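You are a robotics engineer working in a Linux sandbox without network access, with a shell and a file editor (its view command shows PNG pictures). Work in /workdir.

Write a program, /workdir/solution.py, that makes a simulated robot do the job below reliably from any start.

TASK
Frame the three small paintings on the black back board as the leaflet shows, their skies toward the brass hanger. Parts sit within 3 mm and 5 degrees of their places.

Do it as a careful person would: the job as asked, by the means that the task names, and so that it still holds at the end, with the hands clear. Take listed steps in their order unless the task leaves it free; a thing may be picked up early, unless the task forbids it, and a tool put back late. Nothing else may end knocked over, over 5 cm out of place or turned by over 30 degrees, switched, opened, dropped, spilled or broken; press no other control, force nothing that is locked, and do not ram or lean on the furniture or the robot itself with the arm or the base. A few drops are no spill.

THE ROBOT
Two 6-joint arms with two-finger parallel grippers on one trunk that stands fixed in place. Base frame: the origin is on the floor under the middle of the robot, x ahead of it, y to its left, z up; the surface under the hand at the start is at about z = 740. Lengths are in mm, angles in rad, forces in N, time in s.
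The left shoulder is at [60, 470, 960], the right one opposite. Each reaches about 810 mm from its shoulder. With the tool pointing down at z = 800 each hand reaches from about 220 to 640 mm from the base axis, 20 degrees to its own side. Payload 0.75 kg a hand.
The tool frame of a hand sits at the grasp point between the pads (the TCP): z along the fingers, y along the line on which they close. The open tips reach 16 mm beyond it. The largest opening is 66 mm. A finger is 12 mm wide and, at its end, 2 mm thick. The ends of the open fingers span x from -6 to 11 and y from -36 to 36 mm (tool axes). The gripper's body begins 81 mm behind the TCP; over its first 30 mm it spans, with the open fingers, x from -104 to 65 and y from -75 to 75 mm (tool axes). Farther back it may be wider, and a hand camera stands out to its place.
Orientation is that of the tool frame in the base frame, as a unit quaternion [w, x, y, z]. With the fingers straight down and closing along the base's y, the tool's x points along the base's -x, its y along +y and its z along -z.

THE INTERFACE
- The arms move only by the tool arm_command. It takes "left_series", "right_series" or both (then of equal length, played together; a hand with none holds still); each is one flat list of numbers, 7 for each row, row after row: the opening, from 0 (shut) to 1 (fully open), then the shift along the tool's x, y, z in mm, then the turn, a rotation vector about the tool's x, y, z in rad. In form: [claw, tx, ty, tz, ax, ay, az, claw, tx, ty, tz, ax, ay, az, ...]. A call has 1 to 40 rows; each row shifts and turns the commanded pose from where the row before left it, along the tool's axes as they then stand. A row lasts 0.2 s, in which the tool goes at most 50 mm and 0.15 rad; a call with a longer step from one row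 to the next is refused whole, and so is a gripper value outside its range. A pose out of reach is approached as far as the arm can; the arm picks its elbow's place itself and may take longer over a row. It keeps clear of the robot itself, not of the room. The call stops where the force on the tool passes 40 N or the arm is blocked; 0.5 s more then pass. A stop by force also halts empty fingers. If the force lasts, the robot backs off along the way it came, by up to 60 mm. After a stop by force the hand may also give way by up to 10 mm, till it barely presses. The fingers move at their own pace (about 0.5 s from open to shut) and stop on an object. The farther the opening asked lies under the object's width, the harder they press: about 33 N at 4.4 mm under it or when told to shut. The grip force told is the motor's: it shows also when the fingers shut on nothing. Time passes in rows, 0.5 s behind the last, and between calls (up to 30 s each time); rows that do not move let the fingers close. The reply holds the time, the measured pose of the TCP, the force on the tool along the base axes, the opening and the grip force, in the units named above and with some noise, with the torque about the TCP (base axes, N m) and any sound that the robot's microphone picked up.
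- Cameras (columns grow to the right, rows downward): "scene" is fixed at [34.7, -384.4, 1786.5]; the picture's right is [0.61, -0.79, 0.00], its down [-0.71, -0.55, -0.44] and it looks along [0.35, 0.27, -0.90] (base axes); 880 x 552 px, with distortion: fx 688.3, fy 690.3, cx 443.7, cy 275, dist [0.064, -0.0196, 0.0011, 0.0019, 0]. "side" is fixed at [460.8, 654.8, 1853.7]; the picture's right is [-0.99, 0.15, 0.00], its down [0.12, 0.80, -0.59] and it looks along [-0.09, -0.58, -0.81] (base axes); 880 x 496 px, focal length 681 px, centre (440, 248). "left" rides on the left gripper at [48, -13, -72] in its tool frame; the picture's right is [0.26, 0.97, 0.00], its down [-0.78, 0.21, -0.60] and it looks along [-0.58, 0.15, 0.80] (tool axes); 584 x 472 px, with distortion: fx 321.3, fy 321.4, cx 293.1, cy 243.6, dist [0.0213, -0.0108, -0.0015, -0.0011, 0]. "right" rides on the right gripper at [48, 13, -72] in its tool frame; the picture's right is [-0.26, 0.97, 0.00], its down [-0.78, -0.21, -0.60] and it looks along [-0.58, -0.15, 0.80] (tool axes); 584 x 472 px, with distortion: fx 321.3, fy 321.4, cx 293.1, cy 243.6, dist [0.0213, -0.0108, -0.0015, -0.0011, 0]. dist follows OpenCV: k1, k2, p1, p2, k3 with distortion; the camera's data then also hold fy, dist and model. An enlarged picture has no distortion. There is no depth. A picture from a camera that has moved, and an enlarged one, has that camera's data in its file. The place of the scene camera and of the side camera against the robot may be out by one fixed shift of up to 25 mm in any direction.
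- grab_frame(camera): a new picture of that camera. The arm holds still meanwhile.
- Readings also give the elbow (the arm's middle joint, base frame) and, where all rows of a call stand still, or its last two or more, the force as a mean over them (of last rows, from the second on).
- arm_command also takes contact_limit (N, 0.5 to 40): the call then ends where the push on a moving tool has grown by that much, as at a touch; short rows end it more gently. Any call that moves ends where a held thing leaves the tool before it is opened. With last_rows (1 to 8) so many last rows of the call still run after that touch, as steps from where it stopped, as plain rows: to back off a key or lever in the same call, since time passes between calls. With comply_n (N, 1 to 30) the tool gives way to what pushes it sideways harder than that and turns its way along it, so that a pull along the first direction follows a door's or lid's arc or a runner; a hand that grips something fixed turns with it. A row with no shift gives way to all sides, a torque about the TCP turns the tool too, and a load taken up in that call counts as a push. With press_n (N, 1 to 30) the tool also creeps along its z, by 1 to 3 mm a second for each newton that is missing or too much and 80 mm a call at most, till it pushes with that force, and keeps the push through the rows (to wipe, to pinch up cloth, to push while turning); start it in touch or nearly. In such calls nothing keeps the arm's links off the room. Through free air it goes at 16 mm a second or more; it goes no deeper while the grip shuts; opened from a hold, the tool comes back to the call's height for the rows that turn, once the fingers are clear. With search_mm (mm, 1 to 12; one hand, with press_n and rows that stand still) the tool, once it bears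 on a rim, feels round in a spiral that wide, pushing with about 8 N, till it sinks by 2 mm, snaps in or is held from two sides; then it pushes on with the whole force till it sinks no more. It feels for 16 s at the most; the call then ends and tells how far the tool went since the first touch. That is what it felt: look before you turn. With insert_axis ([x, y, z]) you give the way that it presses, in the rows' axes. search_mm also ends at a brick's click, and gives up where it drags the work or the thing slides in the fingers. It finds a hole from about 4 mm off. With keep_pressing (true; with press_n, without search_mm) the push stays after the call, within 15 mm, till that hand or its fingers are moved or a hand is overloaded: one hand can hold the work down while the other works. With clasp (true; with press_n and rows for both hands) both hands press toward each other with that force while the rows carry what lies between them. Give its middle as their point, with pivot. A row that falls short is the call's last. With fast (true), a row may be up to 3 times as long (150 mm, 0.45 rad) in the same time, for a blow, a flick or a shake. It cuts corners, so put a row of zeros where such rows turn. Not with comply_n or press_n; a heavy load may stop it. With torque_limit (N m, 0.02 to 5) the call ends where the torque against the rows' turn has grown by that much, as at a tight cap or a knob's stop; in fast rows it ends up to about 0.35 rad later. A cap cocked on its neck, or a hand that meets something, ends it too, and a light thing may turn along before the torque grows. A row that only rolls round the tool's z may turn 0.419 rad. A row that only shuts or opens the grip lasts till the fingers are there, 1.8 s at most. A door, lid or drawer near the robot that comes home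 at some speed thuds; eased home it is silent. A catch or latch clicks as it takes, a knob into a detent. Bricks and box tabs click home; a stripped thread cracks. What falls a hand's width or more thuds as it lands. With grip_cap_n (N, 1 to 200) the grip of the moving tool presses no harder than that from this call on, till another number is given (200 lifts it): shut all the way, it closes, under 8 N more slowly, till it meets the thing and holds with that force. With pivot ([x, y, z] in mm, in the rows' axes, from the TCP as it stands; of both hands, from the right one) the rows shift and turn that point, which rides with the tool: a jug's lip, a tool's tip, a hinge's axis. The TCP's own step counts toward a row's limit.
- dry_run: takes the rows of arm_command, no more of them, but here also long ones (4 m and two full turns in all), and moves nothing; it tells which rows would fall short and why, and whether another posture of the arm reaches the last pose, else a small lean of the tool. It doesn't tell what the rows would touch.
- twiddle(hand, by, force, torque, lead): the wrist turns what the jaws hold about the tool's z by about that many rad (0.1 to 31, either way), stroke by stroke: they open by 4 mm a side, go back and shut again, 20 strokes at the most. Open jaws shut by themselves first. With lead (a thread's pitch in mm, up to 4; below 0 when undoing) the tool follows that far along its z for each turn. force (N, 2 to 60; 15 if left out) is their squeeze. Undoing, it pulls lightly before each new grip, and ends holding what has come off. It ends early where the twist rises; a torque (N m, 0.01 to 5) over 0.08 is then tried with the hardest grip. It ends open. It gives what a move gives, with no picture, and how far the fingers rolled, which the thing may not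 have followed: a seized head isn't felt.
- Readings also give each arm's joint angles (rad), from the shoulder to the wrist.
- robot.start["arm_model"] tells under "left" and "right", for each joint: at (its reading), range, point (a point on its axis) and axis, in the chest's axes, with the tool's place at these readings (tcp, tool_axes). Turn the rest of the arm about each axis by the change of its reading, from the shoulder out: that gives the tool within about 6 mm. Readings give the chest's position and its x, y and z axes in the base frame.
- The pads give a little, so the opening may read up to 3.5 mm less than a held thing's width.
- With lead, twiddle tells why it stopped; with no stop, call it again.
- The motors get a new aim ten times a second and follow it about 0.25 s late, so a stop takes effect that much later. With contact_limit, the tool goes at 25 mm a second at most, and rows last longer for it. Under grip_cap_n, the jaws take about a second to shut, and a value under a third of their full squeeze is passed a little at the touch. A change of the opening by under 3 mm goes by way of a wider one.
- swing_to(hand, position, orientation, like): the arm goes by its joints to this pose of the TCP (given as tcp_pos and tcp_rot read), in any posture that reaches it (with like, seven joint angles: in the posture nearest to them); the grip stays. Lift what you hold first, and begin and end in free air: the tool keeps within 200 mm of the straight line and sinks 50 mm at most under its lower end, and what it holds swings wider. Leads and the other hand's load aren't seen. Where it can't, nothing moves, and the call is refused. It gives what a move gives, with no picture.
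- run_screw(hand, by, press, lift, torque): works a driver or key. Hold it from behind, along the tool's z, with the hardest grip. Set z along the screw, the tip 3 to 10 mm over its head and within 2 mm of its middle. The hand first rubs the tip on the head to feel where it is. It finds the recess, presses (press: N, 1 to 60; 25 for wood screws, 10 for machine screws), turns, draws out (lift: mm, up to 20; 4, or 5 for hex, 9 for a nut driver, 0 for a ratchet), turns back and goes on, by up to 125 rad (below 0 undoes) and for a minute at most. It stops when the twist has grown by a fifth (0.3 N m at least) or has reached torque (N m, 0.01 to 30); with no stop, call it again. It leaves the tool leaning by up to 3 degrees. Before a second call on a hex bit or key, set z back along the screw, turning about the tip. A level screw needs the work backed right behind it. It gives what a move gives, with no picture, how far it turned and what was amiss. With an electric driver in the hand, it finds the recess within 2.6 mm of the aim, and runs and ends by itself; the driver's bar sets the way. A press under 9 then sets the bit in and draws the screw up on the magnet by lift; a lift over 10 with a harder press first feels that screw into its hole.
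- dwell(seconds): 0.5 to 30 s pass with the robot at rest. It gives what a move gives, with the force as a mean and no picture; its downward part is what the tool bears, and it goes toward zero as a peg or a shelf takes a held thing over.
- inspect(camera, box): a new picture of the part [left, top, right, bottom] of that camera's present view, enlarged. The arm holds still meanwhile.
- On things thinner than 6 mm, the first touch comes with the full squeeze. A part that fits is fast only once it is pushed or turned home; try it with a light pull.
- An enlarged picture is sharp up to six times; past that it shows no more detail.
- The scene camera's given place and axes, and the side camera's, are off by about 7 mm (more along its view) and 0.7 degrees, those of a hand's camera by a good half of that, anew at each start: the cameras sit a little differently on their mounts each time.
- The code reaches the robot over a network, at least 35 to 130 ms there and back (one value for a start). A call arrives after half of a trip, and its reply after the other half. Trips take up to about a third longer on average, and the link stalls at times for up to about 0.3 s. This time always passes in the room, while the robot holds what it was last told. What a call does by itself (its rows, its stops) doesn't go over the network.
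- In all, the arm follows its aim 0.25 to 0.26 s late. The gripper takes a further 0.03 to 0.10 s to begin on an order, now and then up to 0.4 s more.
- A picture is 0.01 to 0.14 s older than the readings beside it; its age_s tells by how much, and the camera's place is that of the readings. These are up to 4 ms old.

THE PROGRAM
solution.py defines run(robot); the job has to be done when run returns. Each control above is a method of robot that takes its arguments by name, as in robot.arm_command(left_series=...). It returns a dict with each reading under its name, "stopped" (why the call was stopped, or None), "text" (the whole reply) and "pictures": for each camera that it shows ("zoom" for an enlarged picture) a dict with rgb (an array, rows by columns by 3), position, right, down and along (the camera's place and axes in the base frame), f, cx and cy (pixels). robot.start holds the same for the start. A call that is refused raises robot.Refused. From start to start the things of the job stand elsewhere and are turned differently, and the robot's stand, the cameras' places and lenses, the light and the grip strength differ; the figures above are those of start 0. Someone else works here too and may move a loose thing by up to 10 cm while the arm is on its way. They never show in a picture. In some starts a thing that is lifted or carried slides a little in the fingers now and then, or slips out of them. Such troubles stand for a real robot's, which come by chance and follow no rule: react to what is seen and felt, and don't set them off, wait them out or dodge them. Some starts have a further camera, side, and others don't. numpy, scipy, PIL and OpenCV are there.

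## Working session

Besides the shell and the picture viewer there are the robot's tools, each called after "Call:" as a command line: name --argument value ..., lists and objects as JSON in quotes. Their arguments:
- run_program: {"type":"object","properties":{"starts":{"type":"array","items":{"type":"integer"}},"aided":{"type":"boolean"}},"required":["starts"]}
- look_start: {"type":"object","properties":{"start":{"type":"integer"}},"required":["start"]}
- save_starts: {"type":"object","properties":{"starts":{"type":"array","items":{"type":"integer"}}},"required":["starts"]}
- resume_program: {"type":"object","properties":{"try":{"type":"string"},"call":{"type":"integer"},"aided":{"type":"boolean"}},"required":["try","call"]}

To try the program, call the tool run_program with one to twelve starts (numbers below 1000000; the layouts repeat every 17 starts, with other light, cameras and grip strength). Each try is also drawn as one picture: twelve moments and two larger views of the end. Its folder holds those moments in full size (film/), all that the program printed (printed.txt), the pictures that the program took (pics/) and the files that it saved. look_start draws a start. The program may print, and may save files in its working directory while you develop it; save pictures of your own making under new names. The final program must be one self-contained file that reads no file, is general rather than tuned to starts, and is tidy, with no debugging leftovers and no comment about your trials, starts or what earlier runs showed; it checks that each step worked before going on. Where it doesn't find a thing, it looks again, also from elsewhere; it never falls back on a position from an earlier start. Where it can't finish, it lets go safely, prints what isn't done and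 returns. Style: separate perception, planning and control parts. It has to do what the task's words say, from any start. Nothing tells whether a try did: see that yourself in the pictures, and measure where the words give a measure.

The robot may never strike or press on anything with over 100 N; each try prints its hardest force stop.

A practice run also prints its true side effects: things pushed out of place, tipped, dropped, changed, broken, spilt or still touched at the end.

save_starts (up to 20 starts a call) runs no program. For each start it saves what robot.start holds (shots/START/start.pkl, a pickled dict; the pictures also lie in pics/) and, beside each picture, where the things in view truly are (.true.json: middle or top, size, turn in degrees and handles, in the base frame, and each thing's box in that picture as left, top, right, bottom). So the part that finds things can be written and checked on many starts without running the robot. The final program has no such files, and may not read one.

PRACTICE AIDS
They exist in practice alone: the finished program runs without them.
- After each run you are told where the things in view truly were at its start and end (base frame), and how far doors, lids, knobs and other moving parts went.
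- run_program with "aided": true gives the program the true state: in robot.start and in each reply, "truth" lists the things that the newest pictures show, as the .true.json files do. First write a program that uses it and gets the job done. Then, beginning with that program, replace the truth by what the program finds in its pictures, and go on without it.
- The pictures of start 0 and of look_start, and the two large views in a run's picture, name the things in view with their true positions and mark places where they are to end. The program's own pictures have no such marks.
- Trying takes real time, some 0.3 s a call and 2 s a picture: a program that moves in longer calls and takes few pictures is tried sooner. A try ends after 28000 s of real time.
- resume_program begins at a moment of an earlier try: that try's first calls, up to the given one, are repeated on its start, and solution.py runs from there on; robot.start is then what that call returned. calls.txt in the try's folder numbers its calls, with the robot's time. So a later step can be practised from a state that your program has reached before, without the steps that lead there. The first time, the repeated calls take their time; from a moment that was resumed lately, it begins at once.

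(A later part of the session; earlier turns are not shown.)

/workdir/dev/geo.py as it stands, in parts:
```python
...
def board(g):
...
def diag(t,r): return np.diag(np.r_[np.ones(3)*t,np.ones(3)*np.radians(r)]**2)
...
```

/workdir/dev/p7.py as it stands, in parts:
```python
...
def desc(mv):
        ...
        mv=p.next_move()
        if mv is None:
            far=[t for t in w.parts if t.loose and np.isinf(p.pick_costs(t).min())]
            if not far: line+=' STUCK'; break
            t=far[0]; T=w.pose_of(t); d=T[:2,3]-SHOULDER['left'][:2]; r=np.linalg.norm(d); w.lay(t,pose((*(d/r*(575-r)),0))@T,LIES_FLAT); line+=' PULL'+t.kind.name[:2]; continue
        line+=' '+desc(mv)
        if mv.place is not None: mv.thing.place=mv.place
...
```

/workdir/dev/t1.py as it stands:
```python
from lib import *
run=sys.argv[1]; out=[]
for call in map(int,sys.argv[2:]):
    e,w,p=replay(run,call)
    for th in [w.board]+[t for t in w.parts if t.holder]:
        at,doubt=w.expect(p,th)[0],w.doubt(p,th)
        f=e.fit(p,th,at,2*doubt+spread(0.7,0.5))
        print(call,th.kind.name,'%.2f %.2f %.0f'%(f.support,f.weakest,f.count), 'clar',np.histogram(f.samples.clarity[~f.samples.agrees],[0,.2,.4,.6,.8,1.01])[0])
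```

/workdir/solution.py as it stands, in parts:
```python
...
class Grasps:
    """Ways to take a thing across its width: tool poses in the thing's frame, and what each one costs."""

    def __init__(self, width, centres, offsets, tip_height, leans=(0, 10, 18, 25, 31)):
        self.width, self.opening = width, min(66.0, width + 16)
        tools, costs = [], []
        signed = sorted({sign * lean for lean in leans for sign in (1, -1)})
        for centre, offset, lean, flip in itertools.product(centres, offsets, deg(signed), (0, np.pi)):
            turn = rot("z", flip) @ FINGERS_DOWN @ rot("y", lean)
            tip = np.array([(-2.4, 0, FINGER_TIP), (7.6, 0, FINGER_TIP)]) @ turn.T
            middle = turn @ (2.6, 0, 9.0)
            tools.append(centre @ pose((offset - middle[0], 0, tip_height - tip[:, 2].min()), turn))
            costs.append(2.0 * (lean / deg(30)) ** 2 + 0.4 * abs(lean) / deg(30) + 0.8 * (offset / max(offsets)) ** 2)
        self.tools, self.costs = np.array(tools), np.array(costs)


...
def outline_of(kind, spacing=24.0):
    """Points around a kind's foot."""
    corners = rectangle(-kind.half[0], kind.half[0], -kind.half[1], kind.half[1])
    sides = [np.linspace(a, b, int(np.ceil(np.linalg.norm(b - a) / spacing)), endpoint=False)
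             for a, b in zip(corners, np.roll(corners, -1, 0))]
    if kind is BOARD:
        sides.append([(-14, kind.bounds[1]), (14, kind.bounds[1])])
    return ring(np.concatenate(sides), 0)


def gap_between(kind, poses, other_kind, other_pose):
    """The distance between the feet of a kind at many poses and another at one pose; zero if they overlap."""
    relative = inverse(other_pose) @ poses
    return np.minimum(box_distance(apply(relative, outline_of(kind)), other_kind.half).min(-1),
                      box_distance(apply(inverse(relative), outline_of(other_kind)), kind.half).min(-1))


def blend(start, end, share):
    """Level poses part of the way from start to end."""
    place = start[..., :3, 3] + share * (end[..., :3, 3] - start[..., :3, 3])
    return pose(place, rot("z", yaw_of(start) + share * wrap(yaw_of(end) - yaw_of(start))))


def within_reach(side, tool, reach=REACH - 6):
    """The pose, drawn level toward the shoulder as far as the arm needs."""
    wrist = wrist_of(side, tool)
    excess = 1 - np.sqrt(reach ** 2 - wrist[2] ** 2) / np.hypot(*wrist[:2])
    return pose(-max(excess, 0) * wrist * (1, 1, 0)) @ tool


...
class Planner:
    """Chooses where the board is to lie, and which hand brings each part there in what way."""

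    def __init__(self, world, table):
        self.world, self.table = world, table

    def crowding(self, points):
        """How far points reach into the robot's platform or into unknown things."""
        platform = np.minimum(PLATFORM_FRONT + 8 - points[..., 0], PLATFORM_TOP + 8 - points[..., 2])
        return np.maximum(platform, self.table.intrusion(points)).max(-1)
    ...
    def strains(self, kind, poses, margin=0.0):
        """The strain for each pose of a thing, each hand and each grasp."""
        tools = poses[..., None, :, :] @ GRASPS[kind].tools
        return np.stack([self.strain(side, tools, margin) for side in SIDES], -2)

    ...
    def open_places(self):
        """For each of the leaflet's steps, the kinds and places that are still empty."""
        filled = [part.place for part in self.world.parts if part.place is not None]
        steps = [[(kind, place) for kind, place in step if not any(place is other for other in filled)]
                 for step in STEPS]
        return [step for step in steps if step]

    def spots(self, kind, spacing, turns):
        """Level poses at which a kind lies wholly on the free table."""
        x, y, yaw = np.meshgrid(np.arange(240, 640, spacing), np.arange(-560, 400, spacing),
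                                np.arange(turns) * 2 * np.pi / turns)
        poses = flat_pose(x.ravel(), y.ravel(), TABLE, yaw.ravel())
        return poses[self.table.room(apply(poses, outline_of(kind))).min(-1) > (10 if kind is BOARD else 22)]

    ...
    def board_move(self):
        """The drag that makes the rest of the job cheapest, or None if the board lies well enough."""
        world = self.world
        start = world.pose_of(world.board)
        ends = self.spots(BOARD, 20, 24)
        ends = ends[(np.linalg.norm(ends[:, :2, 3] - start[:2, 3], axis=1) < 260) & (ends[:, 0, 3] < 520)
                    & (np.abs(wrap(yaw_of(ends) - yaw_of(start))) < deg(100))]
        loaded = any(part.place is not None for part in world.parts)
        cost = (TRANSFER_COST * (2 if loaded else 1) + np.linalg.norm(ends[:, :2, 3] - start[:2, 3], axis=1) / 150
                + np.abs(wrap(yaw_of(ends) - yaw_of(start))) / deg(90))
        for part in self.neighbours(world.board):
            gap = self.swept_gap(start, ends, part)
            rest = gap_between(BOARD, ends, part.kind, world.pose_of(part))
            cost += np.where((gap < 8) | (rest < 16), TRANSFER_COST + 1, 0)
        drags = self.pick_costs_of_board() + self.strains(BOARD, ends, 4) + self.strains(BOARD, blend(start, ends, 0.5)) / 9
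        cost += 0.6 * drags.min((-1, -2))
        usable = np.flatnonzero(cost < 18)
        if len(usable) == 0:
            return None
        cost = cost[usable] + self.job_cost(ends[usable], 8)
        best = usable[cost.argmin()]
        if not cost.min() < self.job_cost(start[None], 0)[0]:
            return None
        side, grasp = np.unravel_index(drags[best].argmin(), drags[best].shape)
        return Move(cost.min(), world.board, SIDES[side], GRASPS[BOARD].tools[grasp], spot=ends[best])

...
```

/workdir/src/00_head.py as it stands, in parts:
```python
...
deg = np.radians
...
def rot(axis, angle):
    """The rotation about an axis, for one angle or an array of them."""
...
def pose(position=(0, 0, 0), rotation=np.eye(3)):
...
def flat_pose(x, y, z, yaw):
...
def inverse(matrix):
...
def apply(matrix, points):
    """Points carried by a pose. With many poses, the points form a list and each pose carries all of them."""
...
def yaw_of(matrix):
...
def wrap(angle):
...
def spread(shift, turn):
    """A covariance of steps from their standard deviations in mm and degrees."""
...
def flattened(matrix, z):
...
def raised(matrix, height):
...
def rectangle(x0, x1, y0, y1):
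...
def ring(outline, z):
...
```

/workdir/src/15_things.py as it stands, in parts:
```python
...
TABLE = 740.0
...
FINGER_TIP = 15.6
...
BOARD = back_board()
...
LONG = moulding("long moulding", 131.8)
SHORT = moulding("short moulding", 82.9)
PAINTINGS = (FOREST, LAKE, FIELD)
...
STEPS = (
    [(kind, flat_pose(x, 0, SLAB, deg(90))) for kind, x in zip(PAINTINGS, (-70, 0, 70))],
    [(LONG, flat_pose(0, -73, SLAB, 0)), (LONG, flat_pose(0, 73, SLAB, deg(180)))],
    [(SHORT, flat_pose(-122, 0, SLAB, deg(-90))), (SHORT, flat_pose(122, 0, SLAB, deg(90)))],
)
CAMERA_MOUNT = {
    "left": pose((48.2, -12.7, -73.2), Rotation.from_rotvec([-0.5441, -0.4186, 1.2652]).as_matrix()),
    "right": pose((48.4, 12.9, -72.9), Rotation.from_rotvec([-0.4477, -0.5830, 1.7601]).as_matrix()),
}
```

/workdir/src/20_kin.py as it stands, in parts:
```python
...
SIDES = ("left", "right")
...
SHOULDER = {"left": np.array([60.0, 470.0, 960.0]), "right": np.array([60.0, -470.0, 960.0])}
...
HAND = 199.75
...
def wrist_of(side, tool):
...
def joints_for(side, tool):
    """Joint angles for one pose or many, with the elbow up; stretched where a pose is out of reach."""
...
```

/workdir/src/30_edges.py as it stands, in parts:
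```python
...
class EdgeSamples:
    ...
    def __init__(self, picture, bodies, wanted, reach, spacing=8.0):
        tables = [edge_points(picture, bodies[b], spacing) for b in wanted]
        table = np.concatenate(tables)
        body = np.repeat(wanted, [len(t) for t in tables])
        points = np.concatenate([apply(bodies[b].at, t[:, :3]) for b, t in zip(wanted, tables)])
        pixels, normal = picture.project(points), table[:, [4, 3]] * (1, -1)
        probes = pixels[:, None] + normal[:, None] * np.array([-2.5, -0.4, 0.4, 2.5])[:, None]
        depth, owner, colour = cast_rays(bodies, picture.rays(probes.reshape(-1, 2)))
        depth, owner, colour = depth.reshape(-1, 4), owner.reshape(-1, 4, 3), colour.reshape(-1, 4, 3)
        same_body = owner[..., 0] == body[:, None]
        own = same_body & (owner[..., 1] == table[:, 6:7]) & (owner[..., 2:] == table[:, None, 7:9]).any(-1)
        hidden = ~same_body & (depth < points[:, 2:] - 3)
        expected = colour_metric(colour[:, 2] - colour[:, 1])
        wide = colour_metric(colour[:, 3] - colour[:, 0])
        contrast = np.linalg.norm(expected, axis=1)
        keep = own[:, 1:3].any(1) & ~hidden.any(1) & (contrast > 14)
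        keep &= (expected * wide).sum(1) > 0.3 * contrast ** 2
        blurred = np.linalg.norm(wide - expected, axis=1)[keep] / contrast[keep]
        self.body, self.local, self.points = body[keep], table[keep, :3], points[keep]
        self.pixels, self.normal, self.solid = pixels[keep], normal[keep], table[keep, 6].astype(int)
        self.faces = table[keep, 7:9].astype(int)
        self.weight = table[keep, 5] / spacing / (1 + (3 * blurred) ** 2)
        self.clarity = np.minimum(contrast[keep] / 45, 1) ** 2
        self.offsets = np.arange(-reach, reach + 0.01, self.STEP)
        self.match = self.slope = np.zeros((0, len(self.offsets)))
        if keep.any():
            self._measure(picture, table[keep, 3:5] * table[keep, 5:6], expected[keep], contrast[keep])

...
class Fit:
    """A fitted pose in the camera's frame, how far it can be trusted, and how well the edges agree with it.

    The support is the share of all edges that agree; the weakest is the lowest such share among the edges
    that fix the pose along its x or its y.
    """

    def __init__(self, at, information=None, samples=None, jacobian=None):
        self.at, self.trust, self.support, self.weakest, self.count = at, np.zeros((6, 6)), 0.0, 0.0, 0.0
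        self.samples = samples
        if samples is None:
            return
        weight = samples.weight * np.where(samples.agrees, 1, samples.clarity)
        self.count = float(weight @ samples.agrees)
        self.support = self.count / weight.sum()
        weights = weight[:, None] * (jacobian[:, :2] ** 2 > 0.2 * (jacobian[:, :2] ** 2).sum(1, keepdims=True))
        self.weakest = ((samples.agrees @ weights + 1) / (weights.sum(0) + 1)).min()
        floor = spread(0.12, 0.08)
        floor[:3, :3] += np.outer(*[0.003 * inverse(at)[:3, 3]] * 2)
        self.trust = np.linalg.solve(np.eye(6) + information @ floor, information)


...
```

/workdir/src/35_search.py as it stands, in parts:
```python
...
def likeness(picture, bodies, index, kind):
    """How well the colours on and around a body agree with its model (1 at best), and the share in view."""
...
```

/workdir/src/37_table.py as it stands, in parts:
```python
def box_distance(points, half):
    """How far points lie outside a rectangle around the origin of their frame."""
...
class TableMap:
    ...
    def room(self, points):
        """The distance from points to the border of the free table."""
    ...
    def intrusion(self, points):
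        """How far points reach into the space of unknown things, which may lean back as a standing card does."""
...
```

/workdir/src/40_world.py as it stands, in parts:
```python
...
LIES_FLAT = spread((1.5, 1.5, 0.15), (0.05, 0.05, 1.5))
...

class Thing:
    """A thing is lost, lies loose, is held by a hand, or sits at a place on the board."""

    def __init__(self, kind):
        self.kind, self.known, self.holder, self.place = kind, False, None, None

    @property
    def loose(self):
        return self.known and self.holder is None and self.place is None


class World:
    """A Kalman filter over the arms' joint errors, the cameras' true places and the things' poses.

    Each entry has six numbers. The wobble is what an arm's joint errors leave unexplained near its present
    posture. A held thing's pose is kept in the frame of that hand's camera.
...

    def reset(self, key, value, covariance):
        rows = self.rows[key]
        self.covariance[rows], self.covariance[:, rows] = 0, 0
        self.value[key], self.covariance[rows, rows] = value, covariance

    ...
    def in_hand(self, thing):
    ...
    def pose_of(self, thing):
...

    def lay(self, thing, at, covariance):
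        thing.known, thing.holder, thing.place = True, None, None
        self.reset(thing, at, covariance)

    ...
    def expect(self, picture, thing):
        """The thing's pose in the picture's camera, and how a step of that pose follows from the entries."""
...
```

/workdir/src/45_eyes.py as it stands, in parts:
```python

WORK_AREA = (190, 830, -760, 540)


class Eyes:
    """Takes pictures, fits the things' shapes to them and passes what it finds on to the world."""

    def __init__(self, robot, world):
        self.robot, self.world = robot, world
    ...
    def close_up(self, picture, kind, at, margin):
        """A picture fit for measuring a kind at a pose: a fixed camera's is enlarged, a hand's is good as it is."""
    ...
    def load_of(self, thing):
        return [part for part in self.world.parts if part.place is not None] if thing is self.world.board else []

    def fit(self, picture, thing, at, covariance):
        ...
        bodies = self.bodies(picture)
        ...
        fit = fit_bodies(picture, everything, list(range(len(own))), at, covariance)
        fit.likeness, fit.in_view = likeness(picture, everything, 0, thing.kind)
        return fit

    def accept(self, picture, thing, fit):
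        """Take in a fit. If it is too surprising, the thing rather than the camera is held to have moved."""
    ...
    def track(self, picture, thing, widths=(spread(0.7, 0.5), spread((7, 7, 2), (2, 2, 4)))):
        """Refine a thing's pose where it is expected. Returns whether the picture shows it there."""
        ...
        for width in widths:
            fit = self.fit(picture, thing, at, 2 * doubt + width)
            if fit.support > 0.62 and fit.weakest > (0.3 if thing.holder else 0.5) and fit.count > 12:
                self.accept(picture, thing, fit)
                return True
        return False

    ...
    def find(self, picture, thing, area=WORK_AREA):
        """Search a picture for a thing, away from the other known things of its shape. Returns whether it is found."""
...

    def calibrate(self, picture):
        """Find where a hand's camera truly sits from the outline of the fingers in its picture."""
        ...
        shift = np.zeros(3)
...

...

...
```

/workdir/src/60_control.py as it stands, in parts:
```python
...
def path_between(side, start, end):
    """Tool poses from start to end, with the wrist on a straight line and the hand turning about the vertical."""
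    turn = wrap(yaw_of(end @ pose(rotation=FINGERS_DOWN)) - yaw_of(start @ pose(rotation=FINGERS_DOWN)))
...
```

View /workdir/v/a.png

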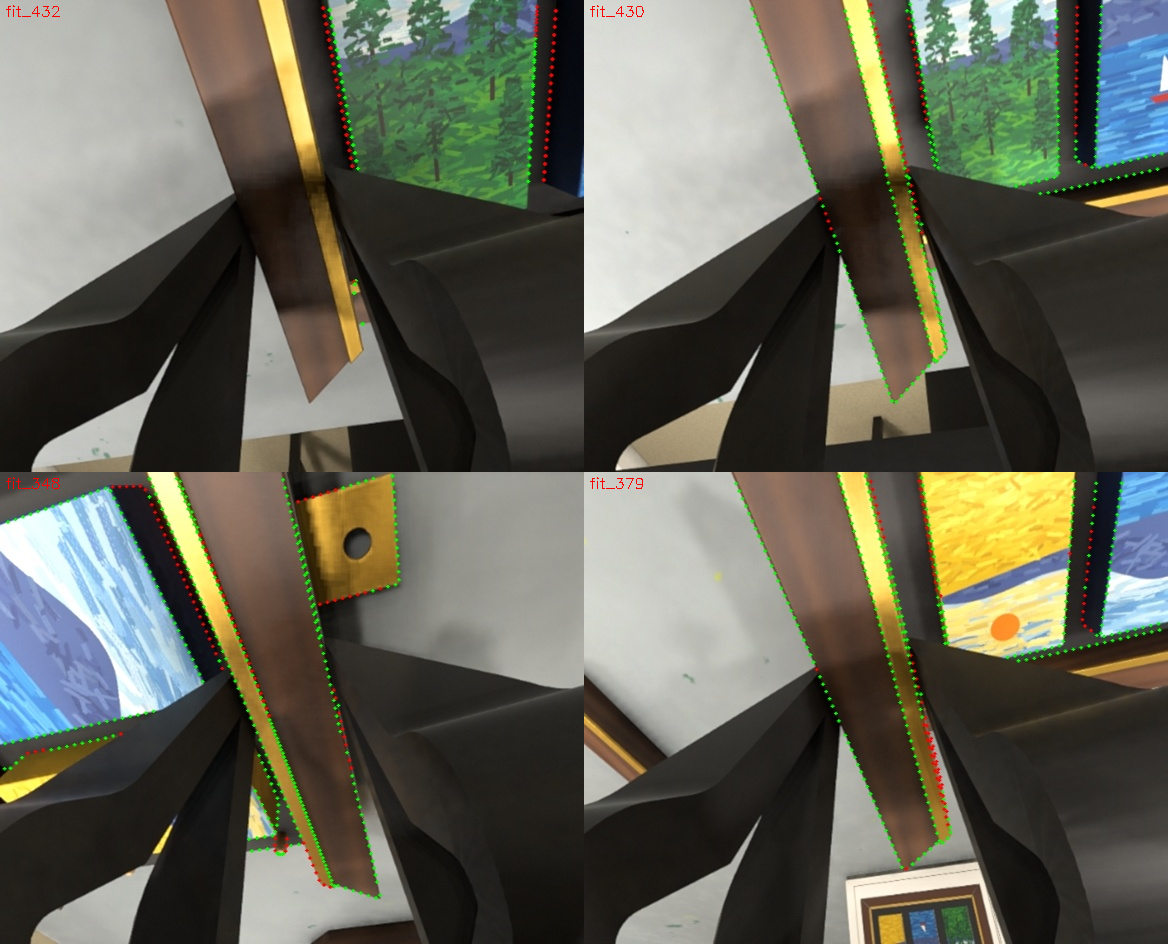

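```bash
cd /workdir && python3 - <<'E'
p='src/30_edges.py'; s=open(p).read()
s=s.replace("""        self.clarity = np.minimum(contrast[keep] / 45, 1) ** 2
""","""        self.brightness = np.clip((colour[keep, 1:3].mean(2).max(1) - 60) / 40, 0.1, 1)
""")
s=s.replace("np.where(samples.agrees, 1, samples.clarity)","np.where(samples.agrees, 1, samples.brightness)")
s=s.replace("""    The support is the share of all edges that agree; the weakest is the lowest such share among the edges
    that fix the pose along its x or its y.
""","""    The support is the share of all edges that agree; the weakest is the lowest such share among the edges
    that fix the pose along its x or its y. A missing edge between two dark faces counts for little.
""")
open(p,'w').write(s)

p='src/40_world.py'; s=open(p).read()
s=s.replace("""    def reset(self, key, value, covariance):""","""    @property
    def lost(self):
        return [thing for thing in self.things if not thing.known]

    @property
    def seated(self):
        return [part for part in self.parts if part.place is not None]

    def reset(self, key, value, covariance):""")
s=s.replace("""    def lay(self, thing, at, covariance):""","""    def misfit(self, part, place):
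        return corner_miss(part.kind, self.pose_of(self.board) @ place, self.pose_of(part))

    def lay(self, thing, at, covariance):""")
s=s.replace('''class Thing:
''','''def corners_of(kind, z=0.0):
    return ring(rectangle(-kind.half[0], kind.half[0], -kind.half[1], kind.half[1]), z)


def corner_miss(kind, wanted, at):
    """How far the top corners of a kind at a pose lie from where they are wanted, at the most."""
    corners = corners_of(kind, kind.height)
    return np.linalg.norm(apply(at, corners) - apply(wanted, corners), axis=1).max()


class Thing:
''')
open(p,'w').write(s)

p='src/45_eyes.py'; s=open(p).read()
s=s.replace("""        return [part for part in self.world.parts if part.place is not None] if thing is self.world.board else []
""","""        return self.world.seated if thing is self.world.board else []
""")
s=s.replace("""WORK_AREA = (190, 830, -760, 540)
""","""WORK_AREA = (190, 830, -760, 540)
SEATED_WITHIN = 2.8


def area_around(point, half):
    return point[0] - half, point[0] + half, point[1] - half, point[1] + half
""")
s=s.replace('''    def calibrate(self, picture):''','''    def check_seat(self, picture, part, place):
        """Measure a part against its place on the board. If it does not sit there, it counts as loose or lost."""
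        world = self.world
        wanted = world.expect(picture, world.board)[0] @ place
        world.lay(part, world.pose_of(world.board) @ place, spread(3, 3))
        for width in (spread((1, 1, 2), (1, 1, 0.7)), spread(4, (8, 4, 3))):
            fit = self.fit(picture, part, wanted, width)
            if fit.good:
                if corner_miss(part.kind, wanted, fit.at) < SEATED_WITHIN:
                    part.place = place
                else:
                    self.accept(picture, part, fit)
                break
        return part.place is not None

    def review(self, picture):
        """Check all things in a picture that should show them, and search it for those that are lost."""
        world = self.world
        for thing in [thing for thing in world.things if thing.loose]:
            close = self.close_up(picture, thing.kind, world.expect(picture, thing)[0], 25)
            thing.known = self.track(close, thing)
            if thing is world.board and thing.known:
                for part in world.seated:
                    self.check_seat(close, part, part.place)
        self.seek(picture)

    def seek(self, picture, area=WORK_AREA):
        for thing in self.world.lost:
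            self.find(picture, thing, area)

    def calibrate(self, picture):''')
s=s.replace("""            if fit.support > 0.62 and fit.weakest > (0.3 if thing.holder else 0.5) and fit.count > 12:
""","""            if fit.good:
""")
s=s.replace("""        fit.likeness, fit.in_view = likeness(picture, everything, 0, thing.kind)
""","""        fit.likeness, fit.in_view = likeness(picture, everything, 0, thing.kind)
        fit.good = fit.support > 0.62 and fit.weakest > (0.3 if thing.holder else 0.5) and fit.count > 12
""")
open(p,'w').write(s)
E
sed -i 's/samples.clarity/samples.brightness/g' dev/t1.py; cd dev && python3 t1.py 020 225 348 355 379 430 432
```

```text
225 back board 0.94 0.93 68 clar [ 0 18  0  0  2]
225 field painting 0.86 0.56 100 clar [ 0  0  0  0 16]
348 back board 0.83 0.80 122 clar [ 0 32  0  0 20]
348 long moulding 0.92 0.81 105 clar [ 3  1  0  0 34]
355 back board 0.79 0.75 108 clar [ 0 40  0  0 21]
355 long moulding 0.76 0.77 77 clar [ 0  0  0  5 64]
379 back board 0.92 0.89 109 clar [ 0 28  0  0  2]
379 short moulding 0.93 0.89 142 clar [ 0  0  0 31 18]
430 back board 0.92 0.89 104 clar [ 0 32  0  0  2]
430 short moulding 0.88 0.88 135 clar [ 0  0  0 30  0]
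432 back board 0.76 0.75 42 clar [ 0 43  0  0  5]
432 short moulding 0.88 0.88 139 clar [ 0  0  0 34  2]
```

```bash
cd /workdir && cat > src/50_plan.py <<'E'

# ======================================================================================================
# Planning
# ======================================================================================================

REACH = 594.0
PLATFORM_FRONT, PLATFORM_TOP = 178.0, 844.0
FINGERS_DOWN = np.diag([-1.0, 1, -1])
FINGER_END = np.array([(-2.4, 0, FINGER_TIP), (7.6, 0, FINGER_TIP)])
HAND_OUTLINE = np.array([(x, sign * y, z) for sign in (1, -1) for x, y, z in (
    (-108, 26, -81), (-108, 26, -130), (-35, 72, -81), (35, 72, -81), (68, 34, -60), (0, 50, -200))], float)
TRANSFER_COST = 3.0


class Grasps:
    """Ways to take a thing across its width: tool poses in the thing's frame, and what each one costs."""

    def __init__(self, width, centres, offsets, tip_height, leans=(0, 10, 18, 25, 31)):
        self.width, self.opening = width, min(66.0, width + 16)
        tools, costs = [], []
        signed = sorted({sign * lean for lean in leans for sign in (1, -1)})
        for centre, offset, lean, flip in itertools.product(centres, offsets, deg(signed), (0, np.pi)):
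            turn = rot("z", flip) @ FINGERS_DOWN @ rot("y", lean)
            middle = turn @ (2.6, 0, 9.0)
            tools.append(centre @ pose((offset - middle[0], 0, tip_height - (FINGER_END @ turn[2]).min()), turn))
            costs.append(2.0 * (lean / deg(30)) ** 2 + 0.4 * abs(lean) / deg(30) + 0.8 * (offset / max(offsets)) ** 2)
        self.tools, self.costs = np.array(tools), np.array(costs)


GRASPS = {kind: Grasps(54, [np.eye(4)], (-22, -11, 0, 11, 22), 4.5) for kind in PAINTINGS}
GRASPS[LONG] = Grasps(22, [np.eye(4)], (-44, -22, 0, 22, 44), 4.5, (0, 10, 18, 25))
GRASPS[SHORT] = Grasps(22, [np.eye(4)], (-30, -15, 0, 15, 30), 4.5, (0, 10, 18, 25))
GRASPS[BOARD] = Grasps(39.3, [place for _, place in STEPS[0]], (-24, 0, 24), 0.5, (0, 12, 22, 30))


def outline_of(kind, spacing=24.0):
    """Points around a kind's foot."""
    corners = corners_of(kind)
    sides = [np.linspace(a, b, int(np.ceil(np.linalg.norm(b - a) / spacing)), endpoint=False)
             for a, b in zip(corners, np.roll(corners, -1, 0))]
    if kind is BOARD:
        sides.append([(-14, kind.bounds[1], 0), (14, kind.bounds[1], 0)])
    return np.concatenate(sides)


def gap_between(kind, poses, other_kind, other_pose):
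    """The distance between the feet of a kind at many poses and another at one pose; zero if they overlap."""
    relative = inverse(other_pose) @ poses
    return np.minimum(box_distance(apply(relative, outline_of(kind)), other_kind.half).min(-1),
                      box_distance(apply(inverse(relative), outline_of(other_kind)), kind.half).min(-1))


def distance_between(start, end):
    return np.linalg.norm(end[..., :2, 3] - start[..., :2, 3], axis=-1)


def turn_between(start, end):
    return wrap(yaw_of(end) - yaw_of(start))


def blend(start, end, share):
    """Level poses part of the way from start to end."""
    place = start[..., :3, 3] + share * (end[..., :3, 3] - start[..., :3, 3])
    return pose(place, rot("z", yaw_of(start) + share * turn_between(start, end)))


def within_reach(side, tool, reach=REACH - 6):
    """The pose, drawn level toward the shoulder as far as the arm needs."""
    wrist = wrist_of(side, tool)
    excess = 1 - np.sqrt(reach ** 2 - wrist[2] ** 2) / np.hypot(*wrist[:2])
    return pose(-max(excess, 0) * wrist * (1, 1, 0)) @ tool


def facing_away(side, point, lean, turn=0.0):
    """The axes of a tool at a point, with its camera toward the shoulder; a negative lean points it outward."""
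    away = np.arctan2(*(np.asarray(point)[:2] - SHOULDER[side][:2])[::-1])
    return rot("z", away + turn) @ FINGERS_DOWN @ rot("y", lean)


def gaze(side, point, distance, lean=0.0, turn=0.0):
    """A tool pose from which the hand's camera sees a point of the table."""
    axes = facing_away(side, point, lean, turn)
    sight = CAMERA_MOUNT[side][:3, 3] + distance * rot("y", -deg(20))[:, 2]
    return within_reach(side, pose((point[0], point[1], TABLE) - axes @ sight, axes), 570)


def eased(count):
    return (1 - np.cos(np.pi * np.arange(1, count + 1) / count)) / 2


def path_between(side, start, end):
    """Tool poses from start to end, with the wrist on a straight line and the hand turning about the vertical."""
    turn = turn_between(*(tool @ pose(rotation=FINGERS_DOWN) for tool in (start, end)))
    wrists = [wrist_of(side, tool) + SHOULDER[side] for tool in (start, end)]
    length, paths = np.linalg.norm(wrists[1] - wrists[0]), []
    for angle in (turn, turn - np.copysign(2 * np.pi, turn)):
        rest = Rotation.from_matrix((rot("z", angle) @ start[:3, :3]).T @ end[:3, :3]).as_rotvec()
        shares = eased(int(np.ceil(max(length / 22, np.hypot(angle, np.linalg.norm(rest)) / 0.07, 1.5))))
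        turns = rot("z", shares * angle) @ start[:3, :3] @ Rotation.from_rotvec(shares[:, None] * rest).as_matrix()
        paths.append(pose(wrists[0] + shares[:, None] * (wrists[1] - wrists[0]) + HAND * turns[:, :, 2], turns))
    return min(paths, key=lambda path: np.abs(np.diff(joints_for(side, np.r_[start[None], path])[:, 5])).max())


class Move:
    """Bring a thing to a place on the board or to a spot on the table, with one hand and one grasp.

    The grasp is the tool's pose in the thing's frame, and the width is what the fingers close on.
    A width of zero means that the shut fingers press on the thing and draw it along.
    """

    def __init__(self, cost, thing, side, grasp, width, place=None, spot=None):
        self.cost, self.thing, self.side, self.grasp, self.width = cost, thing, side, grasp, width
        self.place, self.spot = place, spot


def best_grasp(cost, thing, costs, **goal):
    """The move with the cheapest of the costs, which are given for each hand and grasp."""
    grasps, (side, index) = GRASPS[thing.kind], np.unravel_index(costs.argmin(), costs.shape)
    return Move(cost, thing, SIDES[side], grasps.tools[index], grasps.width, **goal)


class Planner:
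    """Chooses where the board is to lie, and which hand brings each part there in what way."""

    def __init__(self, world, table):
        self.world, self.table = world, table
        self.penalty = {thing: np.zeros((2, len(GRASPS[thing.kind].costs))) for thing in world.things}
        self.blocked = []

    # ----- what a pose costs -----

    def crowding(self, points):
        """How far sets of points reach into the robot's platform or into unknown things."""
        platform = np.minimum(PLATFORM_FRONT + 8 - points[..., 0], PLATFORM_TOP + 8 - points[..., 2])
        return np.maximum(platform, self.table.intrusion(points)).max(-1)

    def strain(self, side, tools, margin=0.0):
        """The cost of having the tool at these poses; inf where it can't be, with a margin for errors."""
        stretch = np.linalg.norm(wrist_of(side, tools), axis=-1) + margin
        cost = np.full(stretch.shape, np.inf)
        near = (stretch < REACH) & (stretch > 230)
        crowding = self.crowding(apply(tools[near], HAND_OUTLINE))
        usable = (np.abs(joints_for(side, tools[near])[:, 5]) < 2.85 - margin / 100) & (crowding < 25)
        cost[near] = np.where(usable, np.maximum(stretch[near] - 560, 0) / 60 + crowding / 5, np.inf)
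        return cost

    def strains(self, kind, poses, margin=0.0):
        """The strain for each pose of a thing, each hand and each grasp."""
        tools = poses[..., None, :, :] @ GRASPS[kind].tools
        return np.stack([self.strain(side, tools, margin) for side in SIDES], -2)

    @staticmethod
    def grasp_distances(kind, grasp):
        relative = inverse(grasp) @ GRASPS[kind].tools
        return np.linalg.norm(relative[:, :3, 3], axis=1) + 60 * Rotation.from_matrix(relative[:, :3, :3]).magnitude()

    def distrust(self, move):
        """Make a grasp that has failed, and those like it, dearer."""
        distances = self.grasp_distances(move.thing.kind, move.grasp)
        self.penalty[move.thing][SIDES.index(move.side)] += 0.8 * np.exp(-distances / 25)

    def pick_costs(self, thing):
        """The cost of taking a thing where it lies, for each hand and grasp. A held thing keeps its grasp."""
        world, grasps = self.world, GRASPS[thing.kind]
        if thing.holder:
            cost = np.full(self.penalty[thing].shape, np.inf)
            cost[SIDES.index(thing.holder), self.grasp_distances(thing.kind, inverse(world.in_hand(thing))).argmin()] = 0
            return cost
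        at, outer = world.pose_of(thing), grasps.opening / 2
        tips = apply(at @ grasps.tools, [(x, sign * y, z) for sign in (1, -1) for x, y, z in (
            (-8, outer + 8, 0), (12, outer + 8, 0), (2, outer, 15))])
        cost = grasps.costs + self.penalty[thing] + self.strains(thing.kind, at)
        for other in self.neighbours(thing):
            gap = box_distance(apply(inverse(world.pose_of(other)), tips.reshape(-1, 3)), other.kind.half)
            cost += np.maximum(3 - gap.reshape(len(tips), -1).min(1), 0)
        return cost

    def route(self, side, start, end, load=np.zeros((0, 3))):
        """Tool poses from start to end; the hand turns where it and its load (points in its frame) have room."""
        wrists = [wrist_of(side, tool) + SHOULDER[side] for tool in (start, end)]
        routes = [path_between(side, start, end)]
        for x, share in itertools.product((300, 360, 420, 480), (0, 0.5, 1)):
            y = (1 - share) * wrists[0][1] + share * wrists[1][1]
            stops = [within_reach(side, pose((x - wrist[0], y - wrist[1], 0)) @ tool)
                     for tool, wrist in zip((start, end), wrists)]
            routes.append(np.concatenate([path_between(side, a, b) for a, b in zip([start] + stops, stops + [end])]))
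        points = np.r_[HAND_OUTLINE, load]
        points = np.concatenate([points + shift for shift in ((12, 12, 0), (12, -12, 0), (-12, 12, 0), (-12, -12, 0))])
        return min(routes, key=lambda path: len(path) + 5 * self.crowding(apply(path, points)).max())

    # ----- the table and the board -----

    def neighbours(self, thing):
        return [other for other in self.world.things if other is not thing and other.loose]

    def open_places(self):
        """For each of the leaflet's steps, the kinds and places that are still empty."""
        steps = [[(kind, place) for kind, place in step if not any(place is part.place for part in self.world.seated)]
                 for step in STEPS]
        return [step for step in steps if step]

    def places_for(self, kind):
        return [place for step in self.open_places() for wanted, place in step if wanted is kind]

    def spots(self, kind, spacing, turns):
        """Level poses at which a kind lies wholly on the free table."""
        x, y, yaw = np.meshgrid(np.arange(240, 640, spacing), np.arange(-560, 400, spacing),
                                np.arange(turns) * 2 * np.pi / turns)
        poses = flat_pose(x.ravel(), y.ravel(), TABLE, yaw.ravel())
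        return poses[self.table.room(apply(poses, outline_of(kind))).min(-1) > (10 if kind is BOARD else 22)]

    def meets(self, thing, ends, other):
        """Whether a thing, slid to each of these poses, would run into another one or end close to it."""
        start, at = self.world.pose_of(thing), self.world.pose_of(other)
        gaps = [gap_between(thing.kind, blend(start, ends, share), other.kind, at) for share in np.linspace(0.2, 1, 5)]
        return (np.min(gaps, 0) < 8) | (gaps[-1] < 16)

    def job_cost(self, boards, margin):
        """For each pose of the board, the cost of bringing all missing parts: in one go, or by way of the table."""
        total = np.zeros(len(boards))
        for kind in (*PAINTINGS, LONG, SHORT):
            puts = [self.strains(kind, boards @ place, margin) for place in self.places_for(kind)]
            picks = [self.pick_costs(part) for part in self.world.parts if part.kind is kind and part.loose]
            picks += [np.full((2, len(GRASPS[kind].costs)), np.inf)] * 2

            def fetch_cost(pick, put):
                relayed = TRANSFER_COST + 1 + min(pick.min(), 3) + (put + GRASPS[kind].costs).min((-1, -2))
                return TRANSFER_COST + np.minimum((pick + put).min((-1, -2)), relayed)

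            total += np.min([sum(map(fetch_cost, order, puts), np.zeros(len(boards)))
                             for order in itertools.permutations(picks[:len(puts)])], 0)
        return total

    def board_move(self):
        """The drag that makes the rest of the job cheapest, or None if the board lies well enough."""
        world, board = self.world, self.world.board
        start, ends = world.pose_of(board), self.spots(BOARD, 20, 24)
        ends = ends[(distance_between(start, ends) < 260) & (np.abs(turn_between(start, ends)) < deg(100))]
        drags = self.strains(BOARD, start) + GRASPS[BOARD].costs + self.penalty[board] + self.strains(BOARD, ends, 4)
        drags += self.strains(BOARD, blend(start, ends, 0.5)) / 9
        cost = TRANSFER_COST * (2 if world.seated else 1) + 0.6 * drags.min((-1, -2))
        cost += distance_between(start, ends) / 150 + np.abs(turn_between(start, ends)) / deg(90)
        for part in self.neighbours(board):
            cost += (TRANSFER_COST + 1) * self.meets(board, ends, part)
        usable = np.flatnonzero(cost < 18)
        if len(usable) == 0:
            return None
        cost = cost[usable] + self.job_cost(ends[usable], 8)
        if not cost.min() < self.job_cost(start[None], 0)[0]:
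            return None
        best = usable[cost.argmin()]
        move = best_grasp(cost.min(), board, drags[best], spot=ends[best])
        for part in world.seated:
            if part.kind in PAINTINGS and abs(part.place[0, 3] - move.grasp[0, 3]) < 1:
                move.grasp, move.width = raised(move.grasp, 4), GRASPS[part.kind].width
        return move

    # ----- the parts -----

    def lay_aside(self, part, board):
        """The move to a free spot from which the part can best reach its place on a board at this pose."""
        world, kind = self.world, part.kind
        start, at, spots = world.pose_of(world.board), world.pose_of(part), self.spots(kind, 25, 16)
        taken = [(other.kind, world.pose_of(other)) for other in self.neighbours(part)] + self.blocked
        for other_kind, other in taken + [(BOARD, blend(start, board, share)) for share in (0.33, 0.67, 1)]:
            spots = spots[gap_between(kind, spots, other_kind, other) > 24]
        if len(spots) == 0:
            return None
        there = self.strains(kind, spots, 6)
        first, second = self.pick_costs(part) + there, there + GRASPS[kind].costs
        put = np.min([self.strains(kind, board @ place) for place in self.places_for(kind)], 0)
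        onward = np.minimum((second + put).min((-1, -2)), second.min((-1, -2)) + 3 * TRANSFER_COST)
        cost = first.min((-1, -2)) + onward + distance_between(at, spots) / 500 + np.abs(turn_between(at, spots)) / 8
        best = cost.argmin()
        move = best_grasp(2 * TRANSFER_COST + cost[best], part, first[best], spot=spots[best])
        return move if np.isfinite(move.cost) else None

    def pull(self, part):
        """The move that draws a part, which is too far away to be taken, toward the nearer shoulder."""
        at = self.world.pose_of(part)
        side = min(SIDES, key=lambda side: np.linalg.norm(at[:3, 3] - SHOULDER[side]))
        toward = apply(inverse(at), SHOULDER[side])
        along = np.clip(90 * toward[0] / np.hypot(*toward[:2]), -0.45 * part.kind.half[0], 0.45 * part.kind.half[0])
        touch = apply(at, (along, 0, part.kind.height))
        for lean in deg(np.arange(-15, -41, -5)):
            axes = facing_away(side, touch, lean)
            tool = pose(touch - axes @ FINGER_END[1], axes)
            if self.strain(side, tool[None], 12)[0] < 2:
                break
        else:
            return None
        heading = np.arctan2(*(SHOULDER[side] - touch)[1::-1]) + deg(np.arange(-60, 61, 15))
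        shifts = pose(np.concatenate([length * np.c_[np.cos(heading), np.sin(heading), 0 * heading]
                                      for length in range(50, 171, 20)]))
        ends = shifts @ flattened(at, TABLE)
        cost = (self.strains(part.kind, ends, 20) + GRASPS[part.kind].costs).min((-1, -2))
        cost += self.strain(side, shifts @ tool) + distance_between(at, ends) / 100
        cost += np.maximum(15 - self.table.room(apply(ends, outline_of(part.kind))).min(-1), 0)
        for other in self.neighbours(part):
            cost += 4 * self.meets(part, ends, other)
        best = cost.argmin()
        move = Move(3 * TRANSFER_COST + cost[best], part, side, inverse(at) @ tool, 0, spot=ends[best])
        return move if np.isfinite(move.cost) else None

    def part_move(self):
        """The cheapest move toward a place of the leaflet's present step, or None if there is none."""
        world = self.world
        board, moves = world.pose_of(world.board), []
        for kind, place in self.open_places()[0]:
            for part in (part for part in world.parts if part.kind is kind and part.loose):
                direct = TRANSFER_COST + self.pick_costs(part) + self.strains(kind, board @ place)
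                direct += min(world.misfit(part, place) / 50, 1) - 1
                moves.append(best_grasp(direct.min(), part, direct, place=place))
        if all(move.cost > 2 * TRANSFER_COST for move in moves):
            for part in list(dict.fromkeys(move.thing for move in moves)):
                moves.append(self.lay_aside(part, board) if self.pick_costs(part).min() < np.inf else self.pull(part))
        return min((move for move in moves if move and np.isfinite(move.cost)), key=lambda move: move.cost, default=None)

    def next_move(self):
        drag = self.board_move()
        if drag is None:
            return self.part_move()
        in_the_way = [part for part in self.neighbours(drag.thing) if self.meets(drag.thing, drag.spot, part)]
        return next(filter(None, (self.lay_aside(part, drag.spot) for part in in_the_way)), drag)
E
python3 - <<'E'
p='/workdir/dev/p7.py'; s=open(p).read()
s=s.replace("""        if mv is None:
            far=[t for t in w.parts if t.loose and np.isinf(p.pick_costs(t).min())]
            if not far: line+=' STUCK'; break
            t=far[0]; T=w.pose_of(t); d=T[:2,3]-SHOULDER['left'][:2]; r=np.linalg.norm(d); w.lay(t,pose((*(d/r*(575-r)),0))@T,LIES_FLAT); line+=' PULL'+t.kind.name[:2]; continue
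        line+=' '+desc(mv)""","""        if mv is None: line+=' STUCK'; break
        line+=' '+('PULL' if mv.width==0 else '')+desc(mv)""")
open(p,'w').write(s)
E
cd dev && (python3 p7.py 17 18 19 20 21 22 23 24 > /tmp/a.txt 2>&1 & python3 p7.py 25 26 27 28 29 30 31 32 33 > /tmp/b.txt 2>&1; wait; cat /tmp/a.txt /tmp/b.txt)
```

```text
17 (421,-138,-70):  baR+0->(380,-60,-90) foL+0 laL+18 fiL+10->(290,140,-135) fiR-18 loR+0 loR+0 shR+0 shR+18 11s
18 (497,-87,-5):  baR+0->(460,-40,60) fiL+10 laL-18 foL+10->(465,190,23) foL+25 loR+0 loR-10 shR+0 shR+0->(315,40,-90) shL-10 9s
19 (435,-130,-90):  laR+0 foL+25 fiL+0->(265,40,90) fiR+0 loR+0 loR+0 shR+0 PULLshR-20->(511,-167,101) shR+10 11s
20 (515,6,-172):  baL+12->(460,60,-165) fiL+0 laL+0 foL+10 loL+0 loR+10 shR+0 shR+0->(315,-135,90) shL+18 8s
21 (519,-79,-112):  loR+0->(340,-360,-90) baR+0->(360,-60,-90) foL+0 laL+10 fiL+0->(340,165,-113) fiR-25 loR+0 loR+0 shR+0 shR+10 9s
22 (544,-167,22):  baR+0->(460,-200,0) laL+0->(390,90,-158) laR+18 foL+10->(390,90,23) foR+18 fiL+18->(390,115,68) fiR-25 loR+0 loR+18 shR+0 shR+0 10s
23 (509,-47,-85):  baR-12->(440,40,-90) foL+0 laL+0 fiL+18 loL+0 loR+25 shR+0 shR+0->(315,-110,90) shL+10 6s
24 (528,-23,-97):  loR+0->(290,-310,90) baR+12->(400,-20,-105) foL+0 laL-10 fiL+18 loR+0 loR+10 shR+0 shR+0->(415,-285,23) shR+0->(415,-285,23) shR+0->(415,-285,23) shR+0->(415,-285,23) shR+0->(415,-285,23) shR+0->(415,-285,23) shR+0->(415,-285,23) shR+0->(415,-285,23) shR+0->(415,-285,23) shR+0->(415,-285,23) shR+0->(415,-285,23) shR+0->(415,-285,23) 17s
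25 (515,-70,-85):  loR+0->(290,-260,-90) baR+0->(400,-20,180) fiL+0 laL+10 foL+18 loR+0 loR-18 shR+0 shR-18 9s
26 (479,-100,-97):  loR+0->(290,-260,-67) baR+0->(380,0,0) foL+0 laL+0 fiL+10 loR+0 loR+0->(340,-460,135) loR-18 shR+0 shR+18 12s
27 (499,-87,-86):  loR+0->(315,-360,-90) baR+0->(380,-60,-90) foL+0 laL+18 PULLfiL-30->(562,253,24) fiL+0->(340,165,68) fiR-25 loR+0 loR+0 shR+0 shR+18 12s
28 (506,-137,15):  loR+0->(290,-410,-90) baR+0->(400,-80,0) foL+10 laL+18 PULLfiL-15->(499,146,-150) fiL+31 loR+0 loR+0 shR+0 shR+10 11s
29 (467,2,5):  loR+0->(265,-260,-90) baR+0->(360,-20,0) laL+0 foL+10 fiL+10 loR+0 loR+0 shR+0 shR-10 12s
30 (521,-10,-178):  laL+0->(365,265,0) baL+12->(420,80,90) laL+0 fiL+0 foL+10 loL-10 loR+10 shR+0 shR+0->(365,-110,-23) shL+18 9s
31 (576,-31,-8):  shR-10->(615,-460,23) baR+22->(520,-220,-15) laL+10->(465,15,90) laR+18 PULLfiL-25->(587,335,112) fiL+10->(465,15,90) fiR+18 PULLfoL-30->(558,242,66) foL+10->(465,40,68) foR+18 loR+0 loR+0 shR+0 shR+10 14s
32 (479,-41,-75):  loR+0->(565,-310,-113) baR+0->(360,20,-90) foL+0 laL+0 fiL+10 loR+0 loR+10 shR+0 shR+18->(515,-10,-90) shL+25 8s
33 (462,-90,-75):  baR+0->(360,-60,-90) foL+0 laL+10 fiL+0->(265,165,90) fiR+18 loR+0 loR+0 shR+0 shR+10 10s
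```

```bash
cd /workdir && python3 - <<'E'
p='src/50_plan.py'; s=open(p).read()
a=s.index("    def job_cost(self"); b=s.index("    def board_move(self")
s=s[:a]+'''    def handover_cost(self, kind, boards):
        """For each pose of the board, the cost of the best spot beside it that both hands reach."""
        spots = self.spots(kind, 25, 16)
        spots = spots[(np.abs(spots[:, 1, 3]) < 200) & (yaw_of(spots) > -0.1) & (yaw_of(spots) < 3)]
        costs = (self.strains(kind, spots, 6) + GRASPS[kind].costs).min(-1).sum(-1)
        best = np.full(len(boards), np.inf)
        for index in np.argsort(costs)[:min(np.isfinite(costs).sum(), 400)]:
            unsettled = np.flatnonzero(np.isinf(best))
            best[unsettled[gap_between(BOARD, boards[unsettled], kind, spots[index]) > 30]] = costs[index]
        return best

    def job_cost(self, boards, margin):
        """For each pose of the board, the cost of bringing all missing parts: in one go, or by way of the table."""
        total = np.zeros(len(boards))
        for kind in filter(self.places_for, (*PAINTINGS, LONG, SHORT)):
            puts = [self.strains(kind, boards @ place, margin) for place in self.places_for(kind)]
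            picks = [self.pick_costs(part) for part in self.world.parts if part.kind is kind and part.loose]
            picks += [np.full((2, len(GRASPS[kind].costs)), np.inf)] * 2
            handover = np.minimum(self.handover_cost(kind, boards), 4 * TRANSFER_COST)

            def fetch_cost(pick, put):
                first = np.minimum(pick.min(-1), (min(pick.min(), 3) + handover)[:, None])
                relayed = TRANSFER_COST + 1 + (first + (put + GRASPS[kind].costs).min(-1)).min(-1)
                return TRANSFER_COST + np.minimum((pick + put).min((-1, -2)), relayed)

            total += np.min([sum(map(fetch_cost, order, puts)) for order in itertools.permutations(picks[:len(puts)])], 0)
        return total

'''+s[b:]
s=s.replace('''    def board_move(self):
        """The drag that makes the rest of the job cheapest, or None if the board lies well enough."""''','''    def board_move(self, forced=False):
        """The drag that makes the rest of the job cheapest; None if the board lies well enough and none is forced."""''')
s=s.replace("""        if not cost.min() < self.job_cost(start[None], 0)[0]:
""","""        if not cost.min() < (np.inf if forced else self.job_cost(start[None], 0)[0]):
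""")
s=s.replace("""        usable = np.flatnonzero(cost < 18)
""","""        usable = np.flatnonzero((cost < 18) & (distance_between(start, ends) > 15))
""")
s=s.replace('''    def lay_aside(self, part, board):
        """The move to a free spot from which the part can best reach its place on a board at this pose."""''','''    def lay_aside(self, part, board, dead_end=np.inf):
        """The move to a free spot from which the part can best reach its place on a board at this pose.

        A spot from which it can't go there in one move costs as much more as the dead end says.
        """''')
s=s.replace("second.min((-1, -2)) + 3 * TRANSFER_COST)","second.min((-1, -2)) + dead_end)")
a=s.index("    def next_move(self")
s=s[:a]+'''    def next_move(self):
        """What to do next, or None if nothing helps."""
        move = self.board_move() or self.part_move() or self.board_move(forced=True)
        if move and move.thing is self.world.board:
            in_the_way = [part for part in self.neighbours(move.thing) if self.meets(move.thing, move.spot, part)]
            return next(filter(None, (self.lay_aside(part, move.spot, DEAD_END) for part in in_the_way)), move)
        return move
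'''
s=s.replace("TRANSFER_COST = 3.0\n","TRANSFER_COST = 3.0\nDEAD_END = 3 * TRANSFER_COST\n")
open(p,'w').write(s)
E
cd dev && (python3 p7.py 17 18 19 20 21 22 23 24 > /tmp/a.txt 2>&1 & python3 p7.py 25 26 27 28 29 30 31 32 33 > /tmp/b.txt 2>&1; wait; cat /tmp/a.txt /tmp/b.txt)
```

```text
17 (421,-138,-70):  baR+0->(400,-40,-105) foL+0 laL+10 fiL+25 loR+0 loR+0 shR+0 shR+0->(265,15,90) shL+0 22s
18 (497,-87,-5):  baR+0->(460,-40,60) fiL+10 laL-18 foL+10->(465,190,23) foL+25 loR+0 loR-10 shR+0 shR+0->(315,40,-90) shL-10 20s
19 (435,-130,-90):  laR+0 foL+25 fiL+0->(265,40,90) fiR+0 loR+0 loR+0 shR+0 PULLshR-20->(511,-167,101) shR+10 19s
20 (515,6,-172):  loL+0->(315,240,-90) baL+12->(400,-20,180) fiL+0 laL+10 foL+18 loL+0 loR+0 shR+0 shR+18 21s
21 (519,-79,-112):  loR+0->(290,-285,-90) baR+0->(420,-40,180) laL+10 fiL+0 foL+25 loR+0 loR+10 shR+0 shR+18 21s
22 (544,-167,22):  baR+0->(460,-200,0) laL+0->(390,90,-158) laR+18 foL+10->(390,90,23) foR+18 fiL+18->(390,115,68) fiR-25 loR+0 loR+18 shR+0 shR+0 21s
23 (509,-47,-85):  baR-12->(440,40,-90) foL+0 laL+0 fiL+18 loL+0 loR+25 shR+0 shR+0->(315,-110,90) shL+10 14s
24 (528,-23,-97):  loR+0->(290,-310,90) baR+12->(440,0,-120) foL-10 laL-10 fiL+18 loR-10 loR+10 shR+0 shR-10->(340,90,68) shL+0 23s
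25 (515,-70,-85):  loR+0->(290,-260,-90) baR+0->(400,-20,180) fiL+0 laL+10 foL+18 loR+0 loR-18 shR+0 shR-18 20s
26 (479,-100,-97):  loR+0->(290,-260,-67) baR+0->(380,0,0) foL+0 laL+0 fiL+10 loR+0 loR+0->(340,-460,135) loR-18 shR+0 shR+18 27s
27 (499,-87,-86):  baR+0->(460,-100,-90) foL+0->(465,115,-135) foL+25 laL+0->(390,115,45) laR+25 PULLfiL-30->(562,253,24) fiL+0->(390,115,45) fiR+25 loR+0 loR+0 shR+0 shR+18 28s
28 (506,-137,15):  baR+0->(460,-180,-15) laL+0->(390,15,-90) laR-10 foL+0->(390,15,-90) foR-10 PULLfiL-15->(499,146,-150) fiL+0->(390,15,90) fiR-10 loR+0 loR+0 shR+0 shR+0 30s
29 (467,2,5):  loR+0->(265,-260,-90) baR+0->(360,-20,0) laL+0 foL+10 fiL+10 loR+0 loR+0 shR+0 shR-10 29s
30 (521,-10,-178):  laL+0->(340,290,0) baL+12->(420,100,120) laL+0 fiL+0 foL+10 loL-10 loR+10 shR+10 shR+0->(365,-60,-45) shL+10 22s
31 (576,-31,-8):  shR-10->(615,-460,23) baR+22->(520,-220,-15) laL+10->(465,15,90) laR+18 PULLfiL-25->(587,335,112) fiL+10->(465,15,90) fiR+18 PULLfoL-30->(558,242,66) foL+10->(465,40,68) foR+18 loR+0 loR+0 shR+0 shR+10 26s
32 (479,-41,-75):  loR+0->(565,-310,-113) baR-12->(400,-40,0) foL+0 laL+10 fiL+25 loR+0 loR+0 shR+0 shR+18 19s
33 (462,-90,-75):  loR+0->(265,-260,90) baR+0->(360,-20,0) foL+0 laL+0 fiL+10 loR+0 loR+0 shR+0 shR+10 28s
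```

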